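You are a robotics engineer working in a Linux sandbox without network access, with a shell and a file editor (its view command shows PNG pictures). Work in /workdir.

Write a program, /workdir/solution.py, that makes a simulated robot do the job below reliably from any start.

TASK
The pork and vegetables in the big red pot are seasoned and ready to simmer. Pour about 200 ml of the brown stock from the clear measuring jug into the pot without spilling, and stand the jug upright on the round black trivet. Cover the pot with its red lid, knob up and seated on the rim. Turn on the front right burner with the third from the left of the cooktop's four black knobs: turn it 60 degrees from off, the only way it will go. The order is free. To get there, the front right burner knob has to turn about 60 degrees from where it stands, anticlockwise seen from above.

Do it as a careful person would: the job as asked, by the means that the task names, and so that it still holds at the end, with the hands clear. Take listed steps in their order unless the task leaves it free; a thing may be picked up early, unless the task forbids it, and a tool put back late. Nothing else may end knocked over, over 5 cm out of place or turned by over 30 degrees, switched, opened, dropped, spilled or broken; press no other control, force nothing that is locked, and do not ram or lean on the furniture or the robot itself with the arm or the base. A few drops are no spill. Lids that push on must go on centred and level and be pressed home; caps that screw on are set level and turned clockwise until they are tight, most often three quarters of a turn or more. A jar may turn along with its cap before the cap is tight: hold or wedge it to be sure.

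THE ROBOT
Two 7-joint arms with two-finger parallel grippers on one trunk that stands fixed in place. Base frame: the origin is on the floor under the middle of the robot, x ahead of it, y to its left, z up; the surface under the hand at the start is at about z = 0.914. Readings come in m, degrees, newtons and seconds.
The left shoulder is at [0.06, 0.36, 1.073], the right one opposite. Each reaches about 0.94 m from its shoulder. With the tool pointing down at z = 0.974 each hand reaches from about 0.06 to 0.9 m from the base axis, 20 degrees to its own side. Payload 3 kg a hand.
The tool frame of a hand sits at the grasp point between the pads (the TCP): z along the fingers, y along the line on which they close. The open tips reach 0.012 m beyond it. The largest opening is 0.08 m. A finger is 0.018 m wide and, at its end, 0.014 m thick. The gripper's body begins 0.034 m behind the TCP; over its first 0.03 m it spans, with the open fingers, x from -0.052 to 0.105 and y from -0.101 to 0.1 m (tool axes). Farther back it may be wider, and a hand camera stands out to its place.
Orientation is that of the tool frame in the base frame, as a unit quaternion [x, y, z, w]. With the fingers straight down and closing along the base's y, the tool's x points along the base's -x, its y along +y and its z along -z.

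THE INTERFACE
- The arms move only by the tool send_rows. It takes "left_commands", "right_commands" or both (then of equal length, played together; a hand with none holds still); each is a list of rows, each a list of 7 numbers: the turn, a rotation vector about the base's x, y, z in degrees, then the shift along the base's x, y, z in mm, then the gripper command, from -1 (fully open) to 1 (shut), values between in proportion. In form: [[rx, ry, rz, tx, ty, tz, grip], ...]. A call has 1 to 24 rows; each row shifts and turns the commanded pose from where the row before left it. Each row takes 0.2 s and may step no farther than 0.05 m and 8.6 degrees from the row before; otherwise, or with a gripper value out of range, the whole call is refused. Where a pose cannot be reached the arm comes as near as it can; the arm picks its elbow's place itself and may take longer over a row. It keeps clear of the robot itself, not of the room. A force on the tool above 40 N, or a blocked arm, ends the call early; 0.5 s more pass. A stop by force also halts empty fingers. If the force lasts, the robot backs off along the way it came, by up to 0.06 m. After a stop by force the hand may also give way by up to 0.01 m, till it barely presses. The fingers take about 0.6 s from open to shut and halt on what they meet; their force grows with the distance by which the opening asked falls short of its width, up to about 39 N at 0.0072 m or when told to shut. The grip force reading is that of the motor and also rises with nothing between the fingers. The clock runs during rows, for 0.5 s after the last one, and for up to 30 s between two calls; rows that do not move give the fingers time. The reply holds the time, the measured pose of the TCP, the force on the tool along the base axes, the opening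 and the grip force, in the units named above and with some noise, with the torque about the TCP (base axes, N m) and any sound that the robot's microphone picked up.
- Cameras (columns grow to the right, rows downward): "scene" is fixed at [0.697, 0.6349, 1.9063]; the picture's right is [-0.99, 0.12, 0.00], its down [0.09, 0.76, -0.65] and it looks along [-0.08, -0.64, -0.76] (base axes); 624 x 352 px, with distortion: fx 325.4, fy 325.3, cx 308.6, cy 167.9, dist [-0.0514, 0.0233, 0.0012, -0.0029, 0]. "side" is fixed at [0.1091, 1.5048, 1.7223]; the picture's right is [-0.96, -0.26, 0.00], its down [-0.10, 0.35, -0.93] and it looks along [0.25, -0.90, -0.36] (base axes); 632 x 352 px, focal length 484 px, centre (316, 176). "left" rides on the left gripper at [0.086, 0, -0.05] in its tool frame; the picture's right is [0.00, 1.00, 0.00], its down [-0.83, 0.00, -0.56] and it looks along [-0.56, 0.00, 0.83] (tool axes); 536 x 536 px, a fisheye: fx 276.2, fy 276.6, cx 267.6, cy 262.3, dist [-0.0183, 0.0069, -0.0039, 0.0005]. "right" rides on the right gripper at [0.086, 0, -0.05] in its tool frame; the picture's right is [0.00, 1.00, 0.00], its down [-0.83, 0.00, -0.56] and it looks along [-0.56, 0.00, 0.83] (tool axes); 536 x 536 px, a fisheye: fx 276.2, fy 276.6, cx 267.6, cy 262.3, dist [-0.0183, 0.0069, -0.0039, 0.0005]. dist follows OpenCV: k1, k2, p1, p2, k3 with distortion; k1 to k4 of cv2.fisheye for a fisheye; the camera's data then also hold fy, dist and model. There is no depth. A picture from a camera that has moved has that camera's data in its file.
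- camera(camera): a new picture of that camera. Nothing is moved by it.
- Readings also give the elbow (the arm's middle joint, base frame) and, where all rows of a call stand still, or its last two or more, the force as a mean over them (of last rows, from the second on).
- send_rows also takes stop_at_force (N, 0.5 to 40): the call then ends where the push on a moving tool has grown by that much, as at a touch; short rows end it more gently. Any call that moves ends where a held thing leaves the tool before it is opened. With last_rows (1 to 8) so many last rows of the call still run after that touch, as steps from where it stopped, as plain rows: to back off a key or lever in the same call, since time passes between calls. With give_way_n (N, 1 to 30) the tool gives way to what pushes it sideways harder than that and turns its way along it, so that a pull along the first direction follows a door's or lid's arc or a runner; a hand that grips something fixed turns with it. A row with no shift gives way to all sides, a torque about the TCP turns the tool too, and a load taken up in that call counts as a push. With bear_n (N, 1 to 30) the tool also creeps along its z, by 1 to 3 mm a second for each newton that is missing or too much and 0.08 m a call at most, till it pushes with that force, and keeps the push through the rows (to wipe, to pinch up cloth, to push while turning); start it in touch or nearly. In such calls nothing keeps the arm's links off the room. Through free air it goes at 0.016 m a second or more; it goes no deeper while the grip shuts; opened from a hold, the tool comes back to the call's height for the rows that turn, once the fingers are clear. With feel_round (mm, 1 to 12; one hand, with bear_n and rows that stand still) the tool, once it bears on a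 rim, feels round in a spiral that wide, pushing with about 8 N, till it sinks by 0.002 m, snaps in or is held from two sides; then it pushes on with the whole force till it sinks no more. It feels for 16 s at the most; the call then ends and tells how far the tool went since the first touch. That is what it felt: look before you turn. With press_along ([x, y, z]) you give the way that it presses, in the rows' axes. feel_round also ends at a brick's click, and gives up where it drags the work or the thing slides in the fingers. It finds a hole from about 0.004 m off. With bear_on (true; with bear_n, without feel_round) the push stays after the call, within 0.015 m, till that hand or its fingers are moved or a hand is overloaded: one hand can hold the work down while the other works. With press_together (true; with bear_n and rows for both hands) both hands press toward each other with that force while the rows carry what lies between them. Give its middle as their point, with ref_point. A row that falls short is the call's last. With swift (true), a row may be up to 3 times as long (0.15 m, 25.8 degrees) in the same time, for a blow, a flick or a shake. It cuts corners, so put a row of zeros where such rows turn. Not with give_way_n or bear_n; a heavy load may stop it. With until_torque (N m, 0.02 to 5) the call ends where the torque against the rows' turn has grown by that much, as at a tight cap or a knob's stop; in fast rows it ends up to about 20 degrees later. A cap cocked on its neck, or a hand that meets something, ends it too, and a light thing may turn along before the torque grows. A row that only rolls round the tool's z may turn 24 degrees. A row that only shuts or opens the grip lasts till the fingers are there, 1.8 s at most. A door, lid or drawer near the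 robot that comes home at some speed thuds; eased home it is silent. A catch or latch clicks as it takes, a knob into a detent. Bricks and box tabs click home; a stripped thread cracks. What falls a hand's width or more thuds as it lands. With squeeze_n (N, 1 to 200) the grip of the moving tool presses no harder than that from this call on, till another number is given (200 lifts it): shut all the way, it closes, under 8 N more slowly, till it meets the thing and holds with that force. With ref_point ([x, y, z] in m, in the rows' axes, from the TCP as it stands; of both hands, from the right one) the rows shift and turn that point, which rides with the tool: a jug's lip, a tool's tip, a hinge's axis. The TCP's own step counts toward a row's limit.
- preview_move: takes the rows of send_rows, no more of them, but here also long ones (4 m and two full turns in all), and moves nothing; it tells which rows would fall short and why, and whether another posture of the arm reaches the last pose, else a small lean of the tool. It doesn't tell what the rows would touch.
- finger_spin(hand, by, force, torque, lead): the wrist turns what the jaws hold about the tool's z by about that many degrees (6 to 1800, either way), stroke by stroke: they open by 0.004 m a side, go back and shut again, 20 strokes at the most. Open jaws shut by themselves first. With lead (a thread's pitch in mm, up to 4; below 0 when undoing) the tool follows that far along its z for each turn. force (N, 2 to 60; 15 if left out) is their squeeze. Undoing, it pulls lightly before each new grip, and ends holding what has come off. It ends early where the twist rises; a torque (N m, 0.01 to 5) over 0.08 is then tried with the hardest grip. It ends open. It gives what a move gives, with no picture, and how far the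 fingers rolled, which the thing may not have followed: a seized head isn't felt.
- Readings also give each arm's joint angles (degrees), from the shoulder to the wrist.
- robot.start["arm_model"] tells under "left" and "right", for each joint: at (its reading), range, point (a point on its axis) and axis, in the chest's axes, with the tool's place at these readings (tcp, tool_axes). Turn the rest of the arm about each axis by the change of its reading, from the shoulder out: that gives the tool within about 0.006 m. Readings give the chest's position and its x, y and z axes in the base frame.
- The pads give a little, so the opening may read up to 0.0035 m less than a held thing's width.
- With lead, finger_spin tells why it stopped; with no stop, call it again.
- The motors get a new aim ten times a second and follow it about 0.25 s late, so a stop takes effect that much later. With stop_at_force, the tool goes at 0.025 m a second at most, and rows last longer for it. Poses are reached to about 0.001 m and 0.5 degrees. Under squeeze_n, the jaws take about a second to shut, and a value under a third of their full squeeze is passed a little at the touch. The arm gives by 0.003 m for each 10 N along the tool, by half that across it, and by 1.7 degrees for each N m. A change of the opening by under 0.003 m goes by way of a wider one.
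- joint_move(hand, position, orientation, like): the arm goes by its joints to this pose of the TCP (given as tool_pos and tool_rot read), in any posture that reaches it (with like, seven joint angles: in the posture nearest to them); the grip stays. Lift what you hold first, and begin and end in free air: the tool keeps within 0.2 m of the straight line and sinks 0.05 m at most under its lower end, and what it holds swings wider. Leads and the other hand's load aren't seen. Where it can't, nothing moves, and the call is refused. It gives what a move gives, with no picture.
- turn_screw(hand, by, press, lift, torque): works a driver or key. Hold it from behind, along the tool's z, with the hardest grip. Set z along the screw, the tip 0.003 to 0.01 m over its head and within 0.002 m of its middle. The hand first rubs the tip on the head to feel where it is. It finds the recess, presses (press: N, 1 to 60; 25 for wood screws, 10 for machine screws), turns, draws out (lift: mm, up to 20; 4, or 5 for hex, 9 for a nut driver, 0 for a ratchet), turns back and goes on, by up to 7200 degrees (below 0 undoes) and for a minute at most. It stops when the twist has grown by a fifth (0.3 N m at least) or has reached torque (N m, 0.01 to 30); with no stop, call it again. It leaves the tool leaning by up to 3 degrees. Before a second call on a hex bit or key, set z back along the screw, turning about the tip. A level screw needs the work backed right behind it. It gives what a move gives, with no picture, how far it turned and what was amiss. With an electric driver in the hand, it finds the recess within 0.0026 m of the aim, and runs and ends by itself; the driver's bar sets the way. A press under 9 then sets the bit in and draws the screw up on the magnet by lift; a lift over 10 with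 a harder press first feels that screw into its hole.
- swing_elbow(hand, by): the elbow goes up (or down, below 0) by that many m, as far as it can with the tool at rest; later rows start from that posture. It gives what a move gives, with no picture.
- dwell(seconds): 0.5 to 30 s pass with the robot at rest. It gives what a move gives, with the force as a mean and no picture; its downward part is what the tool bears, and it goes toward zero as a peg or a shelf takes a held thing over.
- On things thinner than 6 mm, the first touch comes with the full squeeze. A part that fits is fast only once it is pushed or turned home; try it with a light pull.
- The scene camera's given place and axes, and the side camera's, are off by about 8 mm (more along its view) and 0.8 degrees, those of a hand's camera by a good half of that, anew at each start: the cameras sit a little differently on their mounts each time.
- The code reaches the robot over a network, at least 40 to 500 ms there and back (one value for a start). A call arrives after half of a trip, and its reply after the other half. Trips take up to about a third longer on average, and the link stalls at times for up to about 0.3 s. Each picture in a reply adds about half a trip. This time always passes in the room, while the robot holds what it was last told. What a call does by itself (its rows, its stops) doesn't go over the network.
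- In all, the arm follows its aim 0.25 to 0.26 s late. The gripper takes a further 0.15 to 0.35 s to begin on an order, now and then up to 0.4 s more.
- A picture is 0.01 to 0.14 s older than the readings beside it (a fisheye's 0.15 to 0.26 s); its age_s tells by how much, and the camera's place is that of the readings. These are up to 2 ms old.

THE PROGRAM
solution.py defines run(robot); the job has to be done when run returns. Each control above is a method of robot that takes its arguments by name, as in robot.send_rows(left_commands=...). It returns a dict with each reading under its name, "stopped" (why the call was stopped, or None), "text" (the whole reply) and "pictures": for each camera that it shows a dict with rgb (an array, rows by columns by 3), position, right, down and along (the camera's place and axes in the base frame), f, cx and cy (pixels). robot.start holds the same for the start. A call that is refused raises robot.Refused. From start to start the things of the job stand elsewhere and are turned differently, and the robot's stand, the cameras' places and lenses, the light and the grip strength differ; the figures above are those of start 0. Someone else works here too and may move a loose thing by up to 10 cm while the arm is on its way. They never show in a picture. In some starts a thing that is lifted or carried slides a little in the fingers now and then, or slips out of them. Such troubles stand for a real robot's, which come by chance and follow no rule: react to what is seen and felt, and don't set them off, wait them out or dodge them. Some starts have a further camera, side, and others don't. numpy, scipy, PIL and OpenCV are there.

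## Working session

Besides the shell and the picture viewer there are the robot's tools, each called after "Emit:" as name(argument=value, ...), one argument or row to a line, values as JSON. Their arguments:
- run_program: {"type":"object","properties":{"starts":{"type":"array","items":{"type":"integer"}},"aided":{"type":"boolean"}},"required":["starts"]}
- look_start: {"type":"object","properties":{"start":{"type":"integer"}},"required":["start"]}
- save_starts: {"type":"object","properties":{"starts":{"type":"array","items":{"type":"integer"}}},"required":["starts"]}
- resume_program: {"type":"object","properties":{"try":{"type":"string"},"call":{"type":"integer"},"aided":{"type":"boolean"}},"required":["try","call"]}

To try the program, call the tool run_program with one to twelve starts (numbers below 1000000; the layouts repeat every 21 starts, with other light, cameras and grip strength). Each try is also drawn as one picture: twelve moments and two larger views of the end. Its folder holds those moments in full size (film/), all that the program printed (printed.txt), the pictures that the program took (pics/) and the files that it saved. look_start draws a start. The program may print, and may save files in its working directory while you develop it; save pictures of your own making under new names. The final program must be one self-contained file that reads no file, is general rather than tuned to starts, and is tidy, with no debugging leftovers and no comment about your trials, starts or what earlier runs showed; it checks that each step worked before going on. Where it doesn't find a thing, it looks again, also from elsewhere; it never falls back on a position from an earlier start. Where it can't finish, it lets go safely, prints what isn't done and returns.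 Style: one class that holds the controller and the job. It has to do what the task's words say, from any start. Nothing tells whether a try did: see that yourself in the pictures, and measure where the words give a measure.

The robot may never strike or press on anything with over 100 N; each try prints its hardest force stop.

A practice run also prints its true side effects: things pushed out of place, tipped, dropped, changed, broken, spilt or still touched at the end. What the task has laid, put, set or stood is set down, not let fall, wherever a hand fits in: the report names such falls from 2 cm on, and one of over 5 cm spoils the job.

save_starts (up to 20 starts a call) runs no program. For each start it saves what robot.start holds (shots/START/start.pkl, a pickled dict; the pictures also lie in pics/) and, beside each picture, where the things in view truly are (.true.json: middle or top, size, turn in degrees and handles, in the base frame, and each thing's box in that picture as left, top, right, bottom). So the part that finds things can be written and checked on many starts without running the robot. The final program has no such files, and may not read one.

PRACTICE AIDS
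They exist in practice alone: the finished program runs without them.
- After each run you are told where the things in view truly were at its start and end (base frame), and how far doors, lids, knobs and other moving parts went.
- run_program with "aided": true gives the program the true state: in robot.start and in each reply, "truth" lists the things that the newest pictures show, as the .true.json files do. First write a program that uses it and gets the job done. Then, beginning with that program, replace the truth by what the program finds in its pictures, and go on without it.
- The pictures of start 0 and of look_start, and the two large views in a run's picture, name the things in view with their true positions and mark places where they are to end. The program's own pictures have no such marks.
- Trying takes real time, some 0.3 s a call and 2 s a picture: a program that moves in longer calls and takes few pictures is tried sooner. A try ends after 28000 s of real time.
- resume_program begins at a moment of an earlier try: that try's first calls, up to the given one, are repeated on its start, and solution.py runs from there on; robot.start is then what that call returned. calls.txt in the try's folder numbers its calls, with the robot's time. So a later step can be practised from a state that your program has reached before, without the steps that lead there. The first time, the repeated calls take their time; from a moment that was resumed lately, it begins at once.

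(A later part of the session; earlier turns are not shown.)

View /workdir/v/scene_a.png

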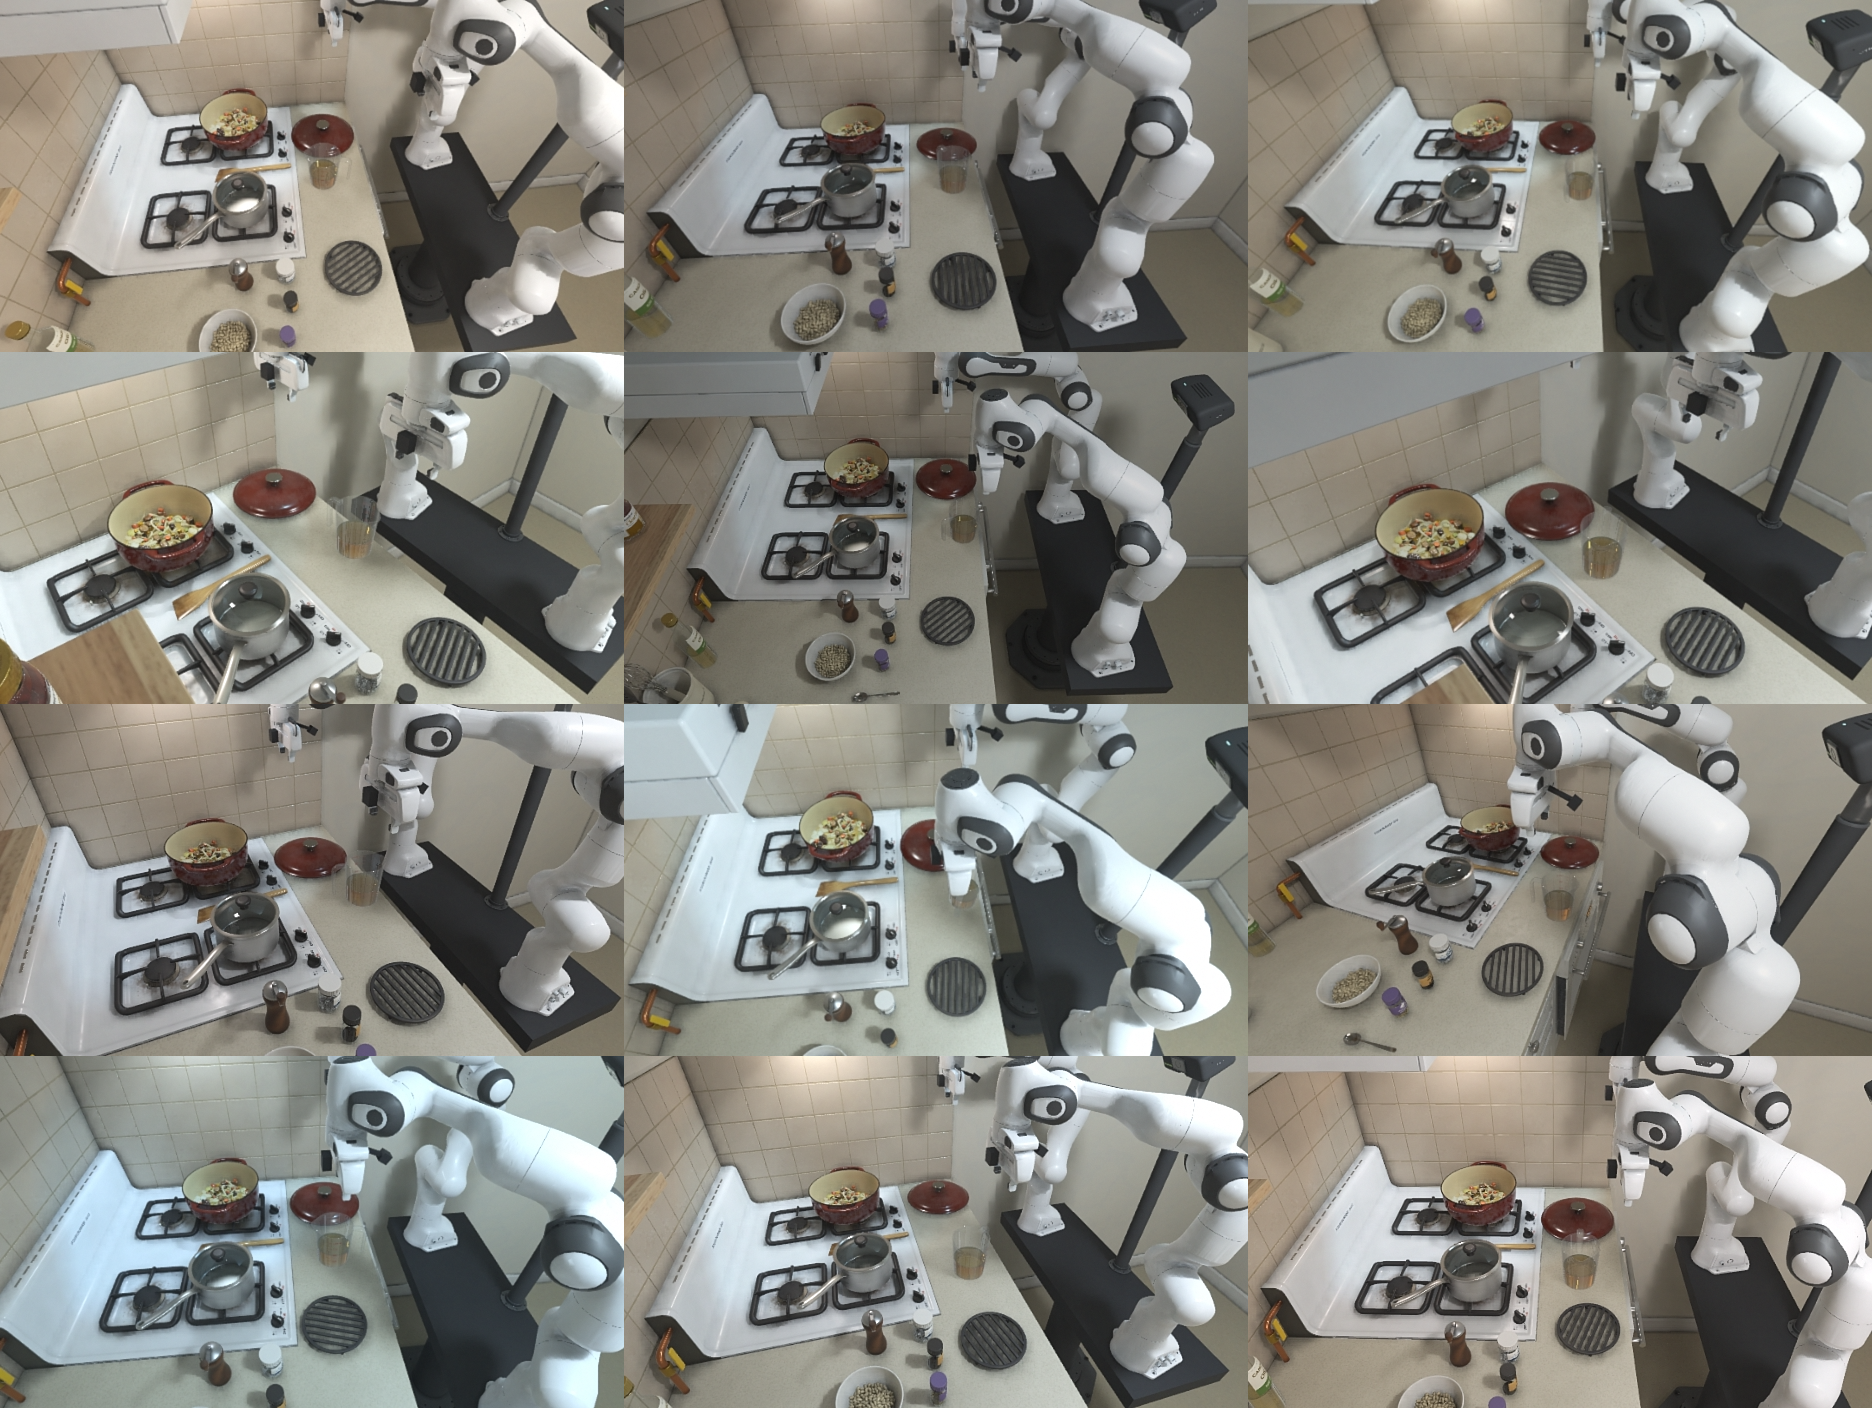

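```bash
mkdir -p /workdir/dev; cd /workdir/dev; cat > lib.py <<'E'
import numpy as np, cv2, pickle, time
from scipy.spatial.transform import Rotation as Rot

def unit(v):
    v=np.asarray(v,float); return v/np.linalg.norm(v)
def Rz(d): return Rot.from_euler('z',d,degrees=True).as_matrix()
def Ry(d): return Rot.from_euler('y',d,degrees=True).as_matrix()
def Rx(d): return Rot.from_euler('x',d,degrees=True).as_matrix()
DOWN=np.diag([-1.,1,-1])
CAM_P=np.array([0.086,0,-0.05]); CAM_A=unit([-0.563,0,0.8265])
def tool(yaw,pitch=0,flip=False):
    """fingers down, leaned by pitch toward heading yaw; flip puts the camera on the far/top side"""
    R=Rz(yaw)@Ry(-pitch)@DOWN
    return R@Rz(180) if flip else R
def view_pose(target,yaw,elev,dist,flip=False):
    d=np.array([np.cos(np.radians(yaw))*np.cos(np.radians(elev)),np.sin(np.radians(yaw))*np.cos(np.radians(elev)),-np.sin(np.radians(elev))])
    R=tool(yaw,(90-elev)+(34.26 if flip else -34.26),flip)
    return np.asarray(target)-dist*d-R@CAM_P,R

class Dev:
    def __init__(s,robot):
        s.r=robot; s.last=robot.start; s.grip={'left':-1,'right':-1}; s.truth={}; s.n=0; s.note(robot.start)
    def note(s,rep):
        if 'right_tool_pos' in rep: s.last=rep
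        for t in rep.get('truth',[]) or []:
            s.truth[t['name']]=t
        return rep
    def pose(s,h):
        return np.array(s.last[h+'_tool_pos']),Rot.from_quat(s.last[h+'_tool_rot']).as_matrix()
    def rows(s,h,rows,**k):
        for i in range(0,len(rows),24):
            rep=s.note(s.r.send_rows(**{h+'_commands':[[float(x) for x in r] for r in rows[i:i+24]]},**k))
            if rep['stopped']: print('STOP',rep['stopped']); break
        return rep
    def move(s,h,p,R=None,step=0.04,turn=7,**k):
        p0,R0=s.pose(h)
        if R is None: R=R0
        rv=Rot.from_matrix(R@R0.T).as_rotvec(degrees=True); d=np.asarray(p)-p0
        n=int(max(1,np.ceil(np.linalg.norm(d)/step),np.ceil(np.linalg.norm(rv)/turn)))
        rep=s.rows(h,[[*(rv/n),*(d*1000/n),s.grip[h]]]*n,**k)
        s.show(h,p,R); return rep
    def show(s,h,p=None,R=None):
        p1,R1=s.pose(h); L=s.last
        e='' if p is None else 'err %s %.1f'%(np.round((p1-p)*1000,1),np.degrees(Rot.from_matrix(R1@R.T).magnitude()))
        print('t%.1f'%L['clock'],h,np.round(p1,4),e,'F',L[h+'_wrist_force'],'M',L[h+'_moment'],'w',L[h+'_gripper_width'],L[h+'_grasp_force'],'q',L[h+'_joint angles'])
    def jmove(s,h,p,R,like=None):
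        k={} if like is None else {'like':[float(x) for x in like]}
        rep=s.note(s.r.joint_move(hand=h,position=[float(x) for x in p],orientation=Rot.from_matrix(R).as_quat().tolist(),**k))
        if rep['stopped']: print('STOP',rep['stopped'])
        s.show(h,p,R); return rep
    def setgrip(s,h,g,n=5,**k):
        s.grip[h]=g; rep=s.rows(h,[[0,0,0,0,0,0,g]]*n,**k); s.show(h); return rep
    def snap(s,cam,name=None):
        rep=s.r.camera(camera=cam); s.note(rep); pic=dict(rep['pictures'][cam]); pic['truth']=rep.get('truth')
        for h in('left','right'): pic[h+'_pose']=s.pose(h)
        s.n+=1; name=name or '%02d'%s.n
        pickle.dump(pic,open(f'snap_{name}_{cam}.pkl','wb'))
        return pic
E
cat > build.sh <<'E'
#!/bin/bash
cat /workdir/dev/lib.py "$@" > /workdir/solution.py
E
chmod +x build.sh
cat > e1.py <<'E'

def run(robot):
    d=Dev(robot)
    print(robot.start['truth'])
    j=np.array(d.truth['stock jug']['centre'])
    rep=d.move('left',[0.35,0.45,1.35])
    print(rep.keys(), rep['text'], rep['pictures'].keys())
    p,R=view_pose(j,90,89,0.30); d.move('right',p,R); print(d.snap('right').keys())
    p,R=view_pose(j,60,50,0.30); d.move('right',p,R); d.snap('right')
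    p,R=view_pose(j,72,25,0.27); d.move('right',p,R); d.snap('right')
    p,R=view_pose(j,60,50,0.30); d.move('right',p,R)
    p,R=view_pose(j,0,50,0.28); d.move('right',p,R); d.snap('right')
    k=np.array(d.truth['front right burner knob']['centre'])
    p,R=view_pose(k,0,70,0.22); d.move('right',p,R); d.snap('right')
    l=np.array(d.truth['pot lid']['centre'])
    p,R=view_pose(l,0,40,0.25); d.move('right',p,R); d.snap('right')
    d.snap('scene'); d.snap('side')
    rep=robot.dwell(seconds=2); print(rep['text'])
E
./build.sh e1.py
```

```text
(no output)
```

Emit:
run_program(
  starts=[0],
  aided=true,
)

```text
start 0: the program ran to its end; ended at 25 s after 17 calls; force stops 0; side effects: none; picture: runs/003_start0/film.png
truly, at the start (base frame, m): stock jug middle [0.557, -0.123, 0.986], turned 163.0 degrees; cast iron pot middle [0.9, -0.4, 0.999], turned -98.0 degrees; trivet middle [0.524, 0.237, 0.923], turned 30.0 degrees; pot lid middle [0.54, -0.371, 0.948], turned -90.0 degrees; red pot rim top [0.9, -0.4, 1.054], turned -90.0 degrees; front right burner knob middle [0.719, -0.278, 0.925], turned to 0.0 degrees (shut 0.0, open 150.0)
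truly, at the end (base frame, m): stock jug middle [0.557, -0.123, 0.986], turned 163.0 degrees; cast iron pot middle [0.9, -0.4, 0.999], turned -98.0 degrees; trivet middle [0.524, 0.237, 0.923], turned 30.0 degrees; pot lid middle [0.54, -0.371, 0.948], turned -90.0 degrees; red pot rim top [0.9, -0.4, 1.054], turned -90.0 degrees; front right burner knob middle [0.719, -0.278, 0.925], turned to 0.0 degrees (shut 0.0, open 150.0); oven temperature dial middle [0.367, -0.37, 0.812], turned to 0.0 degrees (shut 0.0, open 260.0); rear right burner knob middle [0.719, -0.378, 0.925], turned to 0.0 degrees (shut 0.0, open 150.0); smoked pork chunk middle [0.812, -0.436, 0.965], turned -90.0 degrees; oven mode dial middle [0.367, -0.03, 0.812], turned to 0.0 degrees (shut 0.0, open 270.0); burner cap middle [0.865, -0.38, 0.925], turned -90.0 degrees; burner grate middle [0.865, -0.38, 0.929], turned -90.0 degrees; wooden spatula middle [0.839, -0.202, 0.923], turned 3.0 degrees
truly, parts that move: front right burner knob turns from 0 (shut) to 150 (open) degrees: 0 at the start, 0 to 0 on the way, 0 at the end; front left burner knob turns from 0 (shut) to 150 (open) degrees: 0 at the start, 0 to 0 on the way, 0 at the end; rear left burner knob turns from 0 (shut) to 150 (open) degrees: 0 at the start, 0 to 0 on the way, 0 at the end; oven mode dial turns from 0 (shut) to 270 (open) degrees: 0 at the start, 0 to 0 on the way, 0 at the end; rear right burner knob turns from 0 (shut) to 150 (open) degrees: 0 at the start, 0 to 0 on the way, 0 at the end; oven temperature dial turns from 0 (shut) to 260 (open) degrees: 0 at the start, 0 to 0 on the way, 0 at the end
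ht_wrist_force: [0.0, 0.0, -0.2]
right_moment: [0.03, -0.01, 0.0]
right_gripper_width: 0.0802
right_grasp_force: 0.0
right_joint angles: [-12.7, -16.3, -2.6, 101.0, -0.7, 95.3, -15.3]
right_elbow: [0.0516, -0.3597, 1.401]
left joints allow a turn about the tool's z of: [350.0, -230.0]
chest position: [-0.0002, -0.0003, 1.073]
chest axes: [[1.0, 0.0, 0.0], [0.0, 1.0, 0.0003], [0.0, -0.0003, 1.0]] dict_keys([])
t6.4 right [ 0.5565 -0.0823  1.1972] err [-0.5  1.4  0.2] 0.2 F [0.2, -0.2, -0.6] M [0.01, 0.03, 0.01] w 0.0802 0.0 q [17.3, 16.1, 26.4, 80.9, -31.6, 107.3, -49.1]
dict_keys(['position', 'right', 'down', 'along', 'f', 'cx', 'cy', 'fy', 'dist', 'model', 'age_s', 'rgb', 'truth', 'left_pose', 'right_pose'])
t8.9 right [ 0.5066 -0.2122  1.1747] err [ 0.7 -0.6  0. ] 0.2 F [-0.3, 0.1, 0.3] M [-0.01, 0.0, 0.01] w 0.0802 0.1 q [3.4, -19.5, 11.7, 124.6, 8.4, 70.5, -47.7]
t10.7 right [ 0.5121 -0.2601  1.1009] err [-0.   1.  -0.2] 0.5 F [0.3, -0.4, -0.6] M [-0.03, -0.01, -0.04] w 0.0802 0.0 q [9.2, -21.2, -4.8, 141.2, 34.1, 53.0, -87.1]
t12.7 right [ 0.5064 -0.2124  1.1743] err [ 0.5 -0.8 -0.4] 0.9 F [0.2, 0.1, 0.0] M [-0.05, 0.05, 0.0] w 0.0802 0.1 q [3.9, -19.7, 11.4, 125.0, 7.7, 70.0, -46.9]
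t15.2 right [ 0.4669 -0.1239  1.1593] err [-0.7 -0.9 -0. ] 0.4 F [0.1, 0.0, 0.6] M [0.03, 0.04, -0.01] w 0.0802 0.0 q [-3.1, -22.6, 29.9, 127.3, 9.5, 67.4, 22.0]
t18.6 right [ 0.714  -0.2771  1.0631] err [-0.8  0.9  1. ] 0.3 F [0.5, -0.3, -0.3] M [-0.03, 0.01, 0.0] w 0.0802 0.1 q [-8.0, 31.9, 20.4, 74.2, -7.8, 89.5, 11.7]
t21.3 right [ 0.4466 -0.3715  1.0838] err [ 1.8 -0.5 -0.1] 0.2 F [0.5, -0.2, 0.4] M [-0.02, 0.0, 0.0] w 0.0802 0.0 q [-15.0, -39.1, 13.1, 156.9, 12.7, 46.1, -11.4]
clock: 25.0
left_tool_pos: [0.35, 0.448, 1.3491]
left_tool_rot: [0.0, 1.0, 0.0, 0.0]
left_wrist_force: [0.1, -0.4, -1.0]
left_mean force: [-0.08, 0.1, -0.15]
left_moment: [-0.02, -0.05, -0.01]
left_gripper_width: 0.0799
left_grasp_force: 0.1
left_joint angles: [30.4, -45.2, -23.6, 111.5, -17.6, 110.3, 7.1]
left_elbow: [-0.0723, 0.4739, 1.3485]
right_tool_pos: [0.447, -0.3713, 1.084]
right_tool_rot: [-0.001, 0.991, -0.002, 0.137]
right_wrist_force: [0.2, -1.2, -0.9]
right_mean force: [-0.07, -0.03, -0.26]
right_moment: [0.01, -0.01, 0.02]
right_gripper_width: 0.0802
right_grasp_force: 0.0
right_joint angles: [-15.2, -38.9, 13.2, 156.6, 12.6, 46.4, -11.2]
right_elbow: [-0.0657, -0.3042, 1.3683]
chest position: [-0.0002, 0.0, 1.073]
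chest axes: [[1.0, 0.0, 0.0], [0.0, 1.0, 0.0], [0.0, 0.0, 1.0]]
```

```bash
cd /workdir; ls -R runs/003_start0; head -c 2500 runs/003_start0/printed.txt; cat runs/003_start0/calls.txt
```

```text
runs/003_start0:
calls.txt
film
film.png
pics
printed.txt
snap_01_right.pkl
snap_02_right.pkl
snap_03_right.pkl
snap_04_right.pkl
snap_05_right.pkl
snap_06_right.pkl
snap_07_scene.pkl
snap_08_side.pkl
solution.py

runs/003_start0/film:
00_0s.png
01_0s.png
02_6s.png
03_6s.png
04_13s.png
05_13s.png
06_19s.png
07_19s.png
08_22s.png
09_22s.png
10_25s.png
11_25s.png

runs/003_start0/pics:
000_left.json
000_left.png
000_right.json
000_right.png
000_scene.json
000_scene.png
000_side.json
000_side.png
004_right.json
004_right.png
006_right.json
006_right.png
008_right.json
008_right.png
012_right.json
012_right.png
015_right.json
015_right.png
017_right.json
017_right.png
018_scene.json
018_scene.png
019_side.json
019_side.png
[{'name': 'stock jug', 'centre': [0.557, -0.123, 0.986], 'size': [0.173, 0.12, 0.145], 'yaw': 163.0, 'tilt': 0, 'foot_top_z': [0.914, 1.059], 'handles': [[0.48, -0.1, 0.994]]}, {'name': 'cast iron pot', 'centre': [0.9, -0.4, 0.999], 'size': [0.339, 0.272, 0.11], 'yaw': -98.0, 'tilt': 0, 'foot_top_z': [0.944, 1.054], 'handles': [[0.879, -0.562, 1.046], [0.921, -0.239, 1.046]]}, {'name': 'trivet', 'centre': [0.524, 0.237, 0.923], 'size': [0.18, 0.18, 0.018], 'yaw': 30.0, 'tilt': 0, 'foot_top_z': [0.914, 0.932]}, {'name': 'pot lid', 'centre': [0.54, -0.371, 0.948], 'size': [0.272, 0.272, 0.068], 'yaw': -90.0, 'tilt': 0, 'foot_top_z': [0.914, 0.982], 'handles': [[0.54, -0.371, 0.977]]}, {'name': 'red pot rim', 'top': [0.9, -0.4, 1.054], 'size': [0.28, 0.28], 'yaw': -90.0}, {'name': 'front right burner knob', 'centre': [0.719, -0.278, 0.925], 'handles': [[0.719, -0.278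, 0.934]], 'moves': 'turns', 'axis': [0.0, 0.0, 1.0], 'pivot': [0.719, -0.278, 0.916], 'now': 0.0, 'shut_open': [0.0, 150.0]}]
t2.9 left [0.3502 0.4476 1.3497] err [ 0.2 -2.4 -0.3] 0.3 F [0.7, -0.4, 0.7] M [0.02, -0.03, 0.05] w 0.0799 0.1 q [30.6, -45.2, -23.7, 111.4, -17.5, 110.4, 7.0]
dict_keys(['stopped', 'text', 'clock', 'left_tool_pos', 'left_tool_rot', 'left_wrist_force', 'left_moment', 'left_gripper_width', 'left_grasp_force', 'left_joint angles', 'left_elbow', 'right_tool_pos', 'right_tool_rot', 'right_wrist_force', 'right_moment', 'right_gripper_width', 'right_grasp_force', 'right_joint angles', 'right_elbow', "left joints allow a turn about the tool's z of", 'chest position', 'chest axes', 'truth', 'pictures']) clock: 2.9
left_tool_pos: [0.3502, 0.4476, 1.3497]
left_tool_rot: [0.001, 1.0, -0.002, 0.0]
left_wrist_force: [0.7, -0.4, 0.7]
left_moment: [0.02, -0.03, 0.05]
left_gripper_width: 0.0799
left_grasp_force: 0.1
left_joint angles: [30.6, -45.2, -23.7, 111.4, -17.5, 110.4, 7.0]
left_elbow: [-0.0682, 0.4766, 1.3476]
right_tool_pos: [0.4957, -0.4849, 1.3102]
right_tool_rot: [0.0, 1.0, 0.0, 0.0]
right_wrist_force: [0.0, 0.0, -0.2]
right_moment: [0.03, -0.01, 0.0]
right_gripper_width: 0.0802
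right_grasp_force: 0.0
right_joint angles: [-12.7, -16.3, -2.6, 101.0, -0.7, 95.3, -15.3]
right_elbow: [0.0516, -0.3597, 1.401]
left joints allow a turn about the tool's z of: [350.0, -230.0]
chest position: [-0.0002, -0.0003, 1.073]
chest axes: [[1.0, 0.0, 0.0], [0.0, 1.0, 0.0003], [0.0, -0.0003, 1.0]] dict_keys([])
t6.4 right [ 0.5565 -0.0823  1.1972] err [-0.5  1.4  0.2] 0.2 F [0.2, -0.2, -0.6] M [1 2.9 s send_rows
2 6.4 s send_rows
3 6.6 s camera
4 8.9 s send_rows
5 9.1 s camera
6 10.7 s send_rows
7 10.9 s camera
8 12.7 s send_rows
9 15.2 s send_rows
10 15.4 s camera
11 18.6 s send_rows
12 18.9 s camera
13 21.3 s send_rows
14 21.5 s camera
15 21.9 s camera
16 22.2 s camera
17 25.0 s dwell
```

```bash
cd /workdir; cat > dev/mont.py <<'E'
import sys
from PIL import Image
# usage: mont.py out cols scale [crop=l,t,r,b] files...
out=sys.argv[1];cols=int(sys.argv[2]);sc=float(sys.argv[3]);fs=sys.argv[4:]
crop=None
if fs[0].startswith('crop='): crop=tuple(map(int,fs[0][5:].split(','))); fs=fs[1:]
ims=[Image.open(f).convert('RGB') for f in fs]
if crop: ims=[i.crop(crop) for i in ims]
ims=[i.resize((int(i.width*sc),int(i.height*sc)),Image.LANCZOS) for i in ims]
w=max(i.width for i in ims);h=max(i.height for i in ims)
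W=Image.new('RGB',(w*cols,h*((len(ims)+cols-1)//cols)))
for k,i in enumerate(ims): W.paste(i,((k%cols)*w,(k//cols)*h))
W.save(out)
E
python3 dev/mont.py v/m.png 3 1.6 crop=88,70,448,430 runs/003_start0/pics/{004,006,008,012,015,017}_right.png
```

```text
(no output)
```

View /workdir/v/m.png

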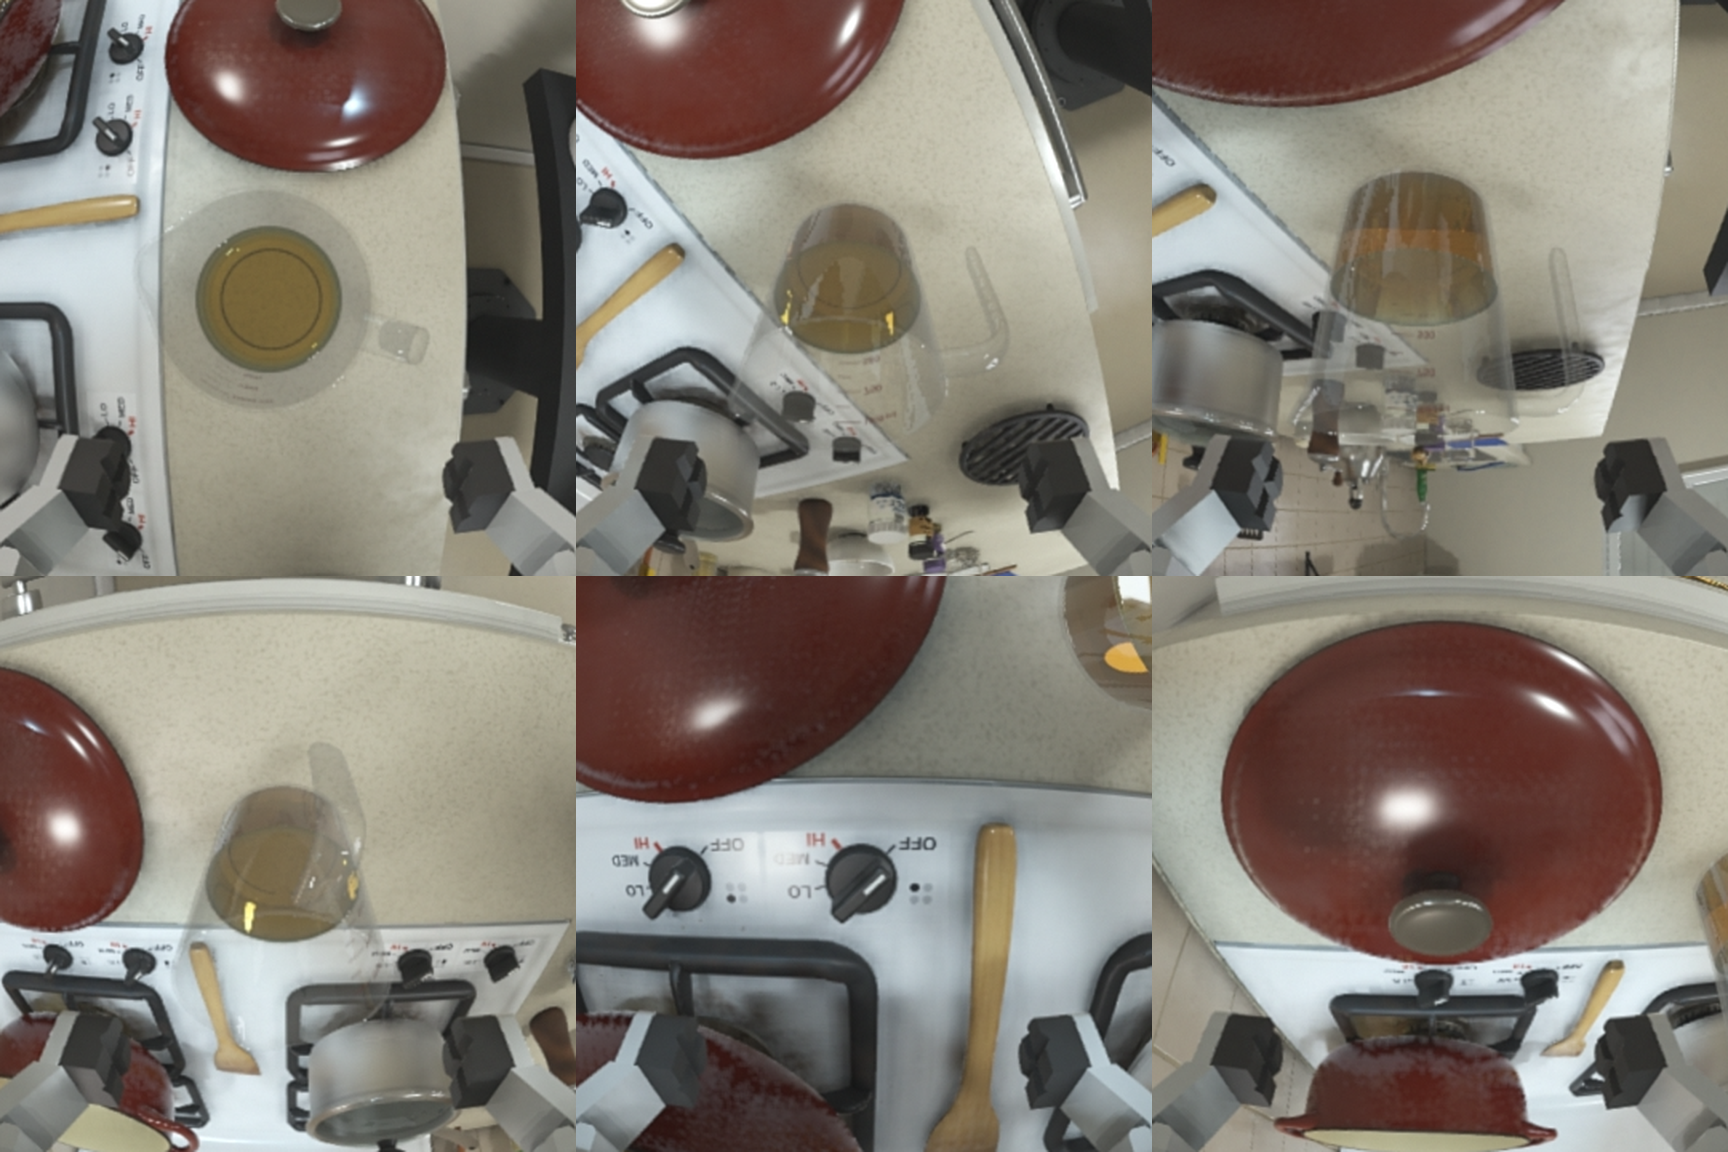

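```bash
cd /workdir/dev; cat > vis.py <<'E'
import numpy as np, cv2, pickle, json, glob
from PIL import Image
def project(pic,P):
    d=np.asarray(P,float)-np.asarray(pic['position'])
    x=d@np.asarray(pic['right']);y=d@np.asarray(pic['down']);z=d@np.asarray(pic['along'])
    k=pic.get('dist'); fy=pic.get('fy',pic['f'])
    if pic.get('model')=='fisheye':
        r=np.maximum(np.hypot(x,y),1e-9);t=np.arctan2(r,z);t2=t*t
        s=t*(1+t2*(k[0]+t2*(k[1]+t2*(k[2]+t2*k[3]))))/r
        u,v=x*s,y*s
    else:
        u,v=x/z,y/z
        if k is not None:
            r2=u*u+v*v;g=1+r2*(k[0]+r2*(k[1]+r2*k[4]))
            u,v=u*g+2*k[2]*u*v+k[3]*(r2+2*u*u),v*g+k[2]*(r2+2*v*v)+2*k[3]*u*v
    return np.stack([pic['f']*u+pic['cx'],fy*v+pic['cy']],-1)
def rect(pic,o,a,b,ra,rb,res):
    A,B=np.meshgrid(np.arange(ra[0],ra[1],res),np.arange(rb[0],rb[1],res))
    uv=project(pic,np.asarray(o)+A[...,None]*np.asarray(a)+B[...,None]*np.asarray(b)).astype(np.float32)
    return cv2.remap(pic['rgb'],uv[...,0],uv[...,1],cv2.INTER_CUBIC)
def grid(im,ra,rb,res,step=0.01):
    im=im.copy()
    for x in np.arange(np.ceil(ra[0]/step)*step,ra[1],step):
        for y in np.arange(np.ceil(rb[0]/step)*step,rb[1],step):
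            big=abs(round(x/step))%5==0 and abs(round(y/step))%5==0
            cv2.circle(im,(int(round((x-ra[0])/res)),int(round((y-rb[0])/res))),2 if big else 1,(255,0,0) if big else (0,0,255),-1)
    return im
def load(f): return pickle.load(open(f,'rb'))
def save(im,f): Image.fromarray(im).save(f)
def stretch(im,lo=1,hi=99):
    a,b=np.percentile(im,[lo,hi]); return np.clip((im.astype(float)-a)/(b-a)*255,0,255).astype(np.uint8)
E
python3 - <<'E'
from vis import *
R='../runs/003_start0/'
y=np.radians(163);h=np.array([np.cos(y),np.sin(y),0]);n=np.array([-h[1],h[0],0])
c=np.array([0.557,-0.123,0.914])
res=0.0003
ims=[]
for f in('02','03'):
    p=load(R+f'snap_{f}_right.pkl')
    ra,rb=(-0.11,0.11),(-0.17,0.03)
    ims.append(grid(stretch(rect(p,c,h,[0,0,-1],ra,rb,res),5,95),ra,rb,res))
p=load(R+'snap_01_right.pkl')
ims2=[]
for z in(0.145,0.062):
    ra,rb=(-0.11,0.11),(-0.1,0.1)
    ims2.append(grid(stretch(rect(p,c+[0,0,z],h,-n,ra,rb,res),5,95),ra,rb,res))
save(np.vstack([np.hstack(ims),np.hstack(ims2)]),'../v/m.png')
E
```

```text
(no output)
```

View /workdir/v/m.png

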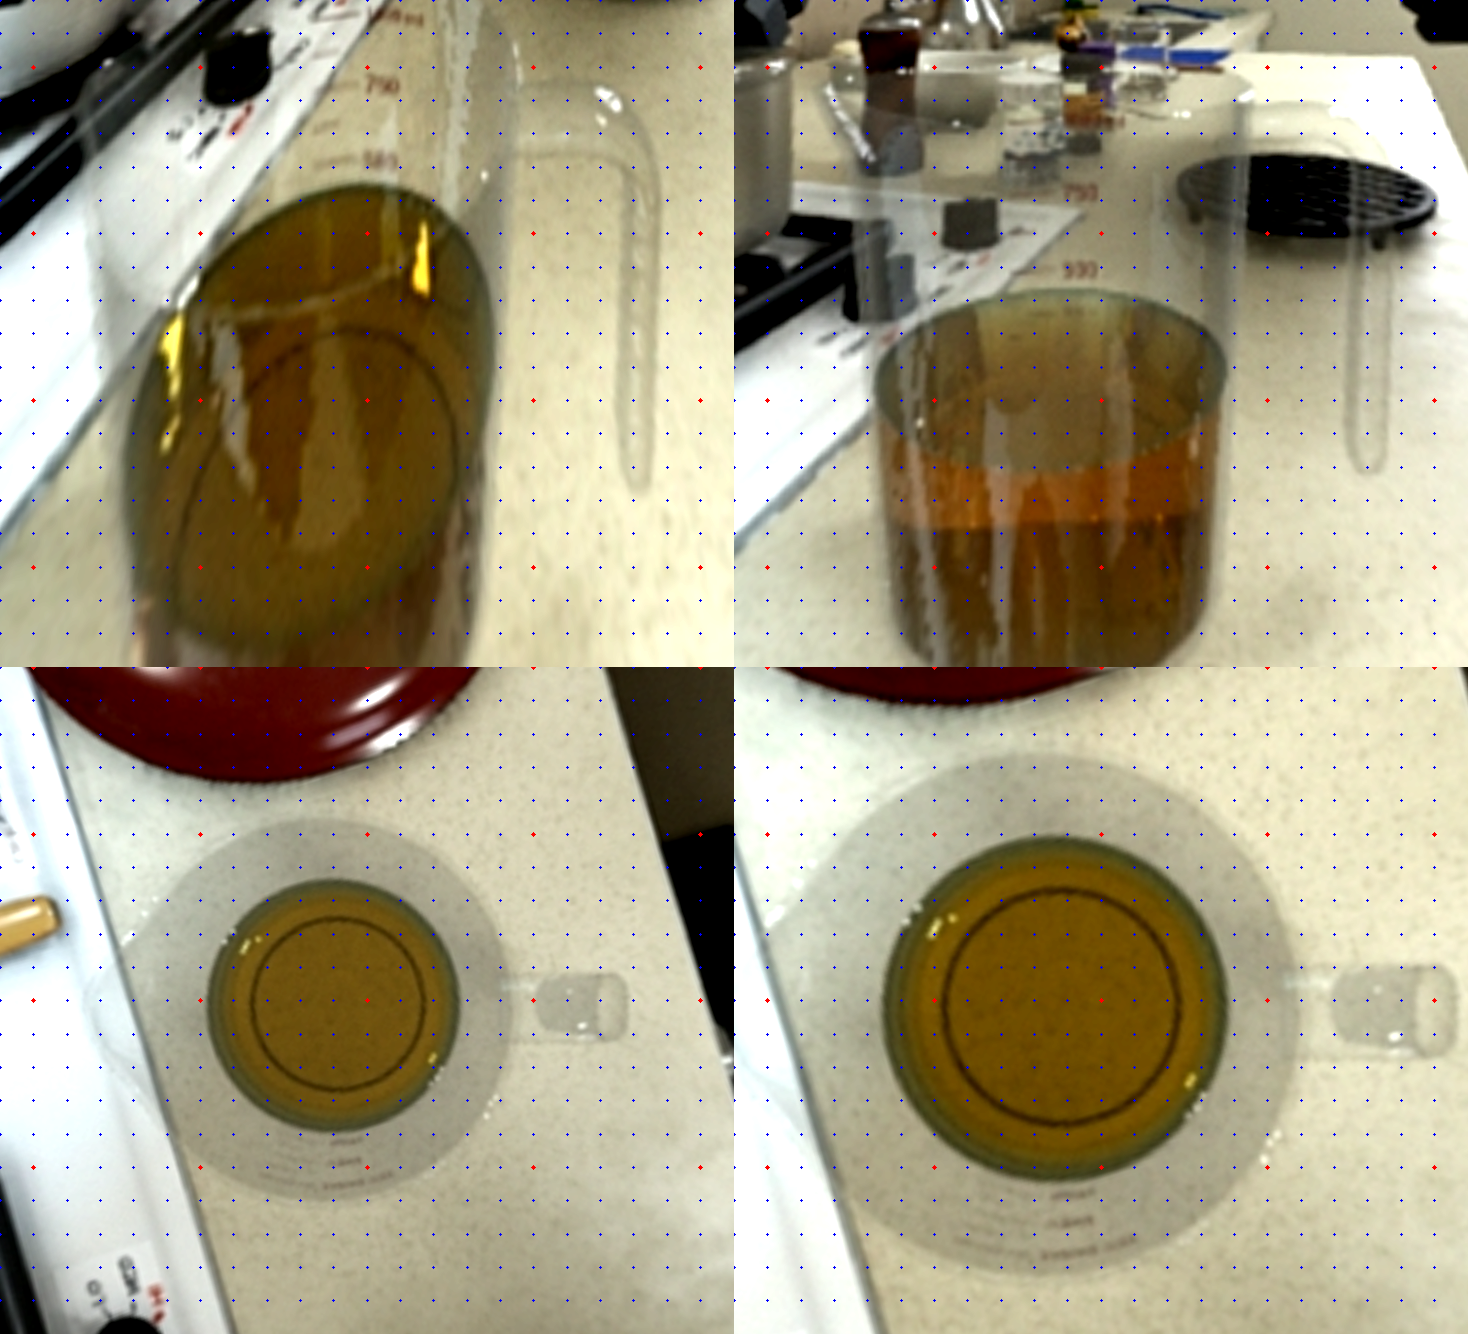

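```bash
cd /workdir/dev; cat > kin.py <<'E'
import numpy as np, pickle
from scipy.spatial.transform import Rotation as Rot
class Arm:
    def __init__(s,start,h):
        m=start['arm_model'][h]; c=np.array(start['chest position'])
        s.at=np.radians(m['at']); s.lim=np.radians(m['range']); s.pt=np.array(m['point'])+c
        s.ax=np.array(m['axis']); s.ax/=np.linalg.norm(s.ax,axis=1)[:,None]
        s.tcp=np.array(m['tcp'])+c; s.R=Rot.from_matrix(np.array(m['tool_axes']).T).as_matrix()
        s.K=[np.array([[0,-a[2],a[1]],[a[2],0,-a[0]],[-a[1],a[0],0]]) for a in s.ax]
    def fk(s,q):
        R=np.eye(3);t=np.zeros(3);P=[];A=[]
        for i in range(7):
            P.append(R@s.pt[i]+t);A.append(R@s.ax[i])
            d=q[i]-s.at[i];K=s.K[i];Q=np.eye(3)+np.sin(d)*K+(1-np.cos(d))*K@K
            t=t+R@(s.pt[i]-Q@s.pt[i]);R=R@Q
        return R@s.tcp+t,R@s.R,np.array(P),np.array(A)
    def ik(s,p,R,q0,it=60,margin=0.03,pull=0.0):
        q=np.array(q0,float);lo=s.lim[:,0]+margin;hi=s.lim[:,1]-margin;mid=s.lim.mean(1)
        for k in range(it):
            p1,R1,P,A=s.fk(q)
            e=np.r_[p-p1,0.3*Rot.from_matrix(R@R1.T).as_rotvec()]
            if np.linalg.norm(e)<2e-4 and (pull==0 or k>20): break
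            J=np.r_[np.cross(A,p1-P).T,0.3*A.T]
            free=np.ones(7,bool)
            for _ in range(3):
                Jf=J*free
                Ji=Jf.T@np.linalg.inv(Jf@Jf.T+4e-4*np.eye(6))
                dq=Ji@e
                if pull and k<20: dq+=(np.eye(7)-Ji@Jf)@(free*pull*-((q-mid)/(hi-mid))**3)
                bad=((q<=lo)&(dq<0))|((q>=hi)&(dq>0))
                if not (bad&free).any(): break
                free&=~bad
            n=np.abs(dq).max()
            q=np.clip(q+dq*min(1,0.3/max(n,1e-9)),lo,hi)
        return q,np.linalg.norm(e)
E
cat > e2.py <<'E'

def run(robot):
    d=Dev(robot); h='right'
    t=d.truth['stock jug']; yaw=t['yaw']; hv=Rz(yaw)[:,0]
    ax=np.array(t['centre'])-0.0145*hv; ax[2]=0.914
    d.move('left',[0.35,0.45,1.35])
    R=tool(yaw+180,0)
    g=ax+0.088*hv+[0,0,0.126]
    d.move(h,g+[0,0,0.1],R); d.setgrip(h,-0.2)
    print(robot.dwell(seconds=10)['right_mean force'])
    d.move(h,g,R,step=0.02); d.snap(h)
    d.setgrip(h,1,8)
    for i in range(3):
        d.move(h,g+[0,0,0.012*(i+1)],R,step=0.004); d.snap('side'); print(d.truth['stock jug'])
    for i in range(5):
        r=robot.dwell(seconds=6); print(r['right_mean force'],r['right_moment'])
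    d.snap('side'); print(d.truth['stock jug'])
    d.snap(h)
    d.move(h,g,R,step=0.004); d.setgrip(h,-0.2); d.move(h,g+[0,0,0.1],R)
    for i in range(5):
        r=robot.dwell(seconds=6); print(r['right_mean force'],r['right_moment'])
E
./build.sh e2.py
```

```text
(no output)
```

Emit:
run_program(
  starts=[0],
  aided=true,
)

```text
start 0: the program ran to its end; ended at 104 s after 28 calls; force stops 0; side effects: none; picture: runs/004_start0/film.png
truly, at the start (base frame, m): stock jug middle [0.557, -0.123, 0.986], turned 163.0 degrees; cast iron pot middle [0.9, -0.4, 0.999], turned -98.0 degrees; trivet middle [0.524, 0.237, 0.923], turned 30.0 degrees; pot lid middle [0.54, -0.371, 0.948], turned -90.0 degrees; red pot rim top [0.9, -0.4, 1.054], turned -90.0 degrees; front right burner knob middle [0.719, -0.278, 0.925], turned to 0.0 degrees (shut 0.0, open 150.0)
truly, at the end (base frame, m): stock jug middle [0.552, -0.121, 0.986], turned 163.0 degrees; cast iron pot middle [0.9, -0.4, 0.999], turned -98.0 degrees; trivet middle [0.524, 0.237, 0.923], turned 30.0 degrees; pot lid middle [0.54, -0.371, 0.948], turned -90.0 degrees; red pot rim top [0.9, -0.4, 1.054], turned -90.0 degrees; front right burner knob middle [0.719, -0.278, 0.925], turned to 0.0 degrees (shut 0.0, open 150.0); front left burner knob middle [0.719, 0.007, 0.925], turned to 0.0 degrees (shut 0.0, open 150.0); oven mode dial middle [0.367, -0.03, 0.812], turned to 0.0 degrees (shut 0.0, open 270.0); rear left burner knob middle [0.719, 0.107, 0.925], turned to 0.0 degrees (shut 0.0, open 150.0); saucepan lid middle [0.865, -0.014, 1.059], turned 45.0 degrees; wooden spatula middle [0.839, -0.202, 0.923], turned 3.0 degrees; rear right burner knob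 middle [0.719, -0.378, 0.925], turned to 0.0 degrees (shut 0.0, open 150.0); oven temperature dial middle [0.367, -0.37, 0.812], turned to 0.0 degrees (shut 0.0, open 260.0); saucepan middle [0.924, 0.045, 0.993], turned 45.0 degrees; burner grate middle [0.865, -0.014, 0.929], turned -90.0 degrees; coarse salt cap middle [0.735, 0.24, 0.989], turned -78.0 degrees
truly, parts that move: front right burner knob turns from 0 (shut) to 150 (open) degrees: 0 at the start, 0 to 0 on the way, 0 at the end; front left burner knob turns from 0 (shut) to 150 (open) degrees: 0 at the start, 0 to 0 on the way, 0 at the end; oven mode dial turns from 0 (shut) to 270 (open) degrees: 0 at the start, 0 to 0 on the way, 0 at the end; rear left burner knob turns from 0 (shut) to 150 (open) degrees: 0 at the start, 0 to 0 on the way, 0 at the end; rear right burner knob turns from 0 (shut) to 150 (open) degrees: 0 at the start, 0 to 0 on the way, 0 at the end; oven temperature dial turns from 0 (shut) to 260 (open) degrees: 0 at the start, 0 to 0 on the way, 0 at the end
7.9 right [ 0.4863 -0.101   1.1421]  F [-0.3, 0.2, -0.3] M [-0.01, 0.01, 0.0] w 0.0478 0.0 q [0.1, -12.5, 28.7, 120.2, 6.5, 70.9, 43.1]
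[0.11, -0.06, -0.02]
t20.6 right [ 0.4871 -0.1003  1.0376] err [ 0.4  1.2 -2.4] 0.2 F [-0.1, 0.5, -0.4] M [0.0, -0.03, 0.02] w 0.0478 0.1 q [0.5, -6.8, 30.1, 130.6, 4.3, 55.4, 44.9]
t23.8 right [ 0.4872 -0.1004  1.0377]  F [-1.4, 1.9, 0.1] M [-0.04, 0.01, 0.0] w 0.022 39.0 q [0.5, -6.9, 30.1, 130.6, 4.3, 55.4, 44.9]
t25.3 right [ 0.4871 -0.1018  1.051 ] err [ 0.4 -0.3 -1. ] 0.4 F [0.6, 0.0, -4.5] M [0.09, 0.25, -0.01] w 0.022 39.4 q [0.6, -8.0, 29.7, 129.6, 5.1, 57.5, 44.7]
{'name': 'stock jug', 'centre': [0.551, -0.122, 0.992], 'size': [0.173, 0.12, 0.145], 'yaw': 163.0, 'tilt': 6, 'foot_top_z': [0.912, 1.073], 'handles': [[0.476, -0.098, 1.007]]}
t27.2 right [ 0.4869 -0.1022  1.0638] err [ 0.2 -0.7 -0.2] 0.4 F [-0.3, -0.3, -4.9] M [0.11, 0.31, -0.03] w 0.022 39.0 q [0.6, -8.9, 29.6, 128.5, 5.0, 59.5, 44.7]
{'name': 'stock jug', 'centre': [0.544, -0.12, 0.998], 'size': [0.173, 0.12, 0.145], 'yaw': 163.0, 'tilt': 12, 'foot_top_z': [0.909, 1.087], 'handles': [[0.47, -0.097, 1.021]]}
t29.0 right [ 0.4861 -0.1007  1.0775] err [-0.6  0.8  1.5] 0.5 F [0.7, 0.9, -6.0] M [0.13, 0.33, 0.02] w 0.022 39.0 q [0.8, -9.8, 29.5, 127.4, 4.9, 61.3, 44.4]
{'name': 'stock jug', 'centre': [0.542, -0.118, 1.01], 'size': [0.173, 0.12, 0.145], 'yaw': 163.0, 'tilt': 13, 'foot_top_z': [0.92, 1.101], 'handles': [[0.469, -0.096, 1.035]]}
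[-0.01, 0.07, -5.94] [0.12, 0.34, -0.04]
[-0.11, -0.04, -6.04] [0.06, 0.36, -0.01]
[0.05, -0.03, -6.02] [0.11, 0.35, 0.05]
[-0.02, -0.1, -5.92] [0.07, 0.31, 0.01]
[-0.05, 0.07, -5.98] [0.17, 0.38, 0.02]
{'name': 'stock jug', 'centre': [0.538, -0.117, 1.006], 'size': [0.173, 0.12, 0.145], 'yaw': 163.0, 'tilt': 17, 'foot_top_z': [0.911, 1.101], 'handles': [[0.466, -0.095, 1.036]]}
t66.3 right [ 0.4875 -0.1014  1.0432] err [0.8 0.1 3.2] 1.6 F [-2.5, 1.8, 2.0] M [0.02, -0.25, 0.08] w 0.0218 38.7 q [0.8, -8.0, 30.0, 131.1, 3.6, 54.8, 45.1]
t69.3 right [ 0.4874 -0.1016  1.0434]  F [-0.3, -1.0, 0.0] M [0.02, -0.02, -0.01] w 0.048 0.0 q [0.8, -8.0, 29.9, 131.2, 3.7, 54.8, 45.1]
t70.6 right [ 0.4858 -0.102   1.1376] err [-0.9 -0.5 -2.4] 1.1 F [0.0, 0.2, -0.1] M [0.02, 0.0, 0.02] w 0.048 0.1 q [1.1, -12.0, 27.7, 120.4, 6.8, 71.1, 42.9]
[-0.07, 0.03, 0.15] [0.0, -0.01, 0.01]
[-0.13, 0.04, 0.09] [0.02, 0.0, 0.02]
[-0.09, 0.13, -0.04] [-0.03, 0.0, 0.0]
[0.08, 0.02, 0.03] [0.0, 0.02, -0.02]
[0.01, -0.03, 0.14] [0.03, 0.0, 0.01]
```

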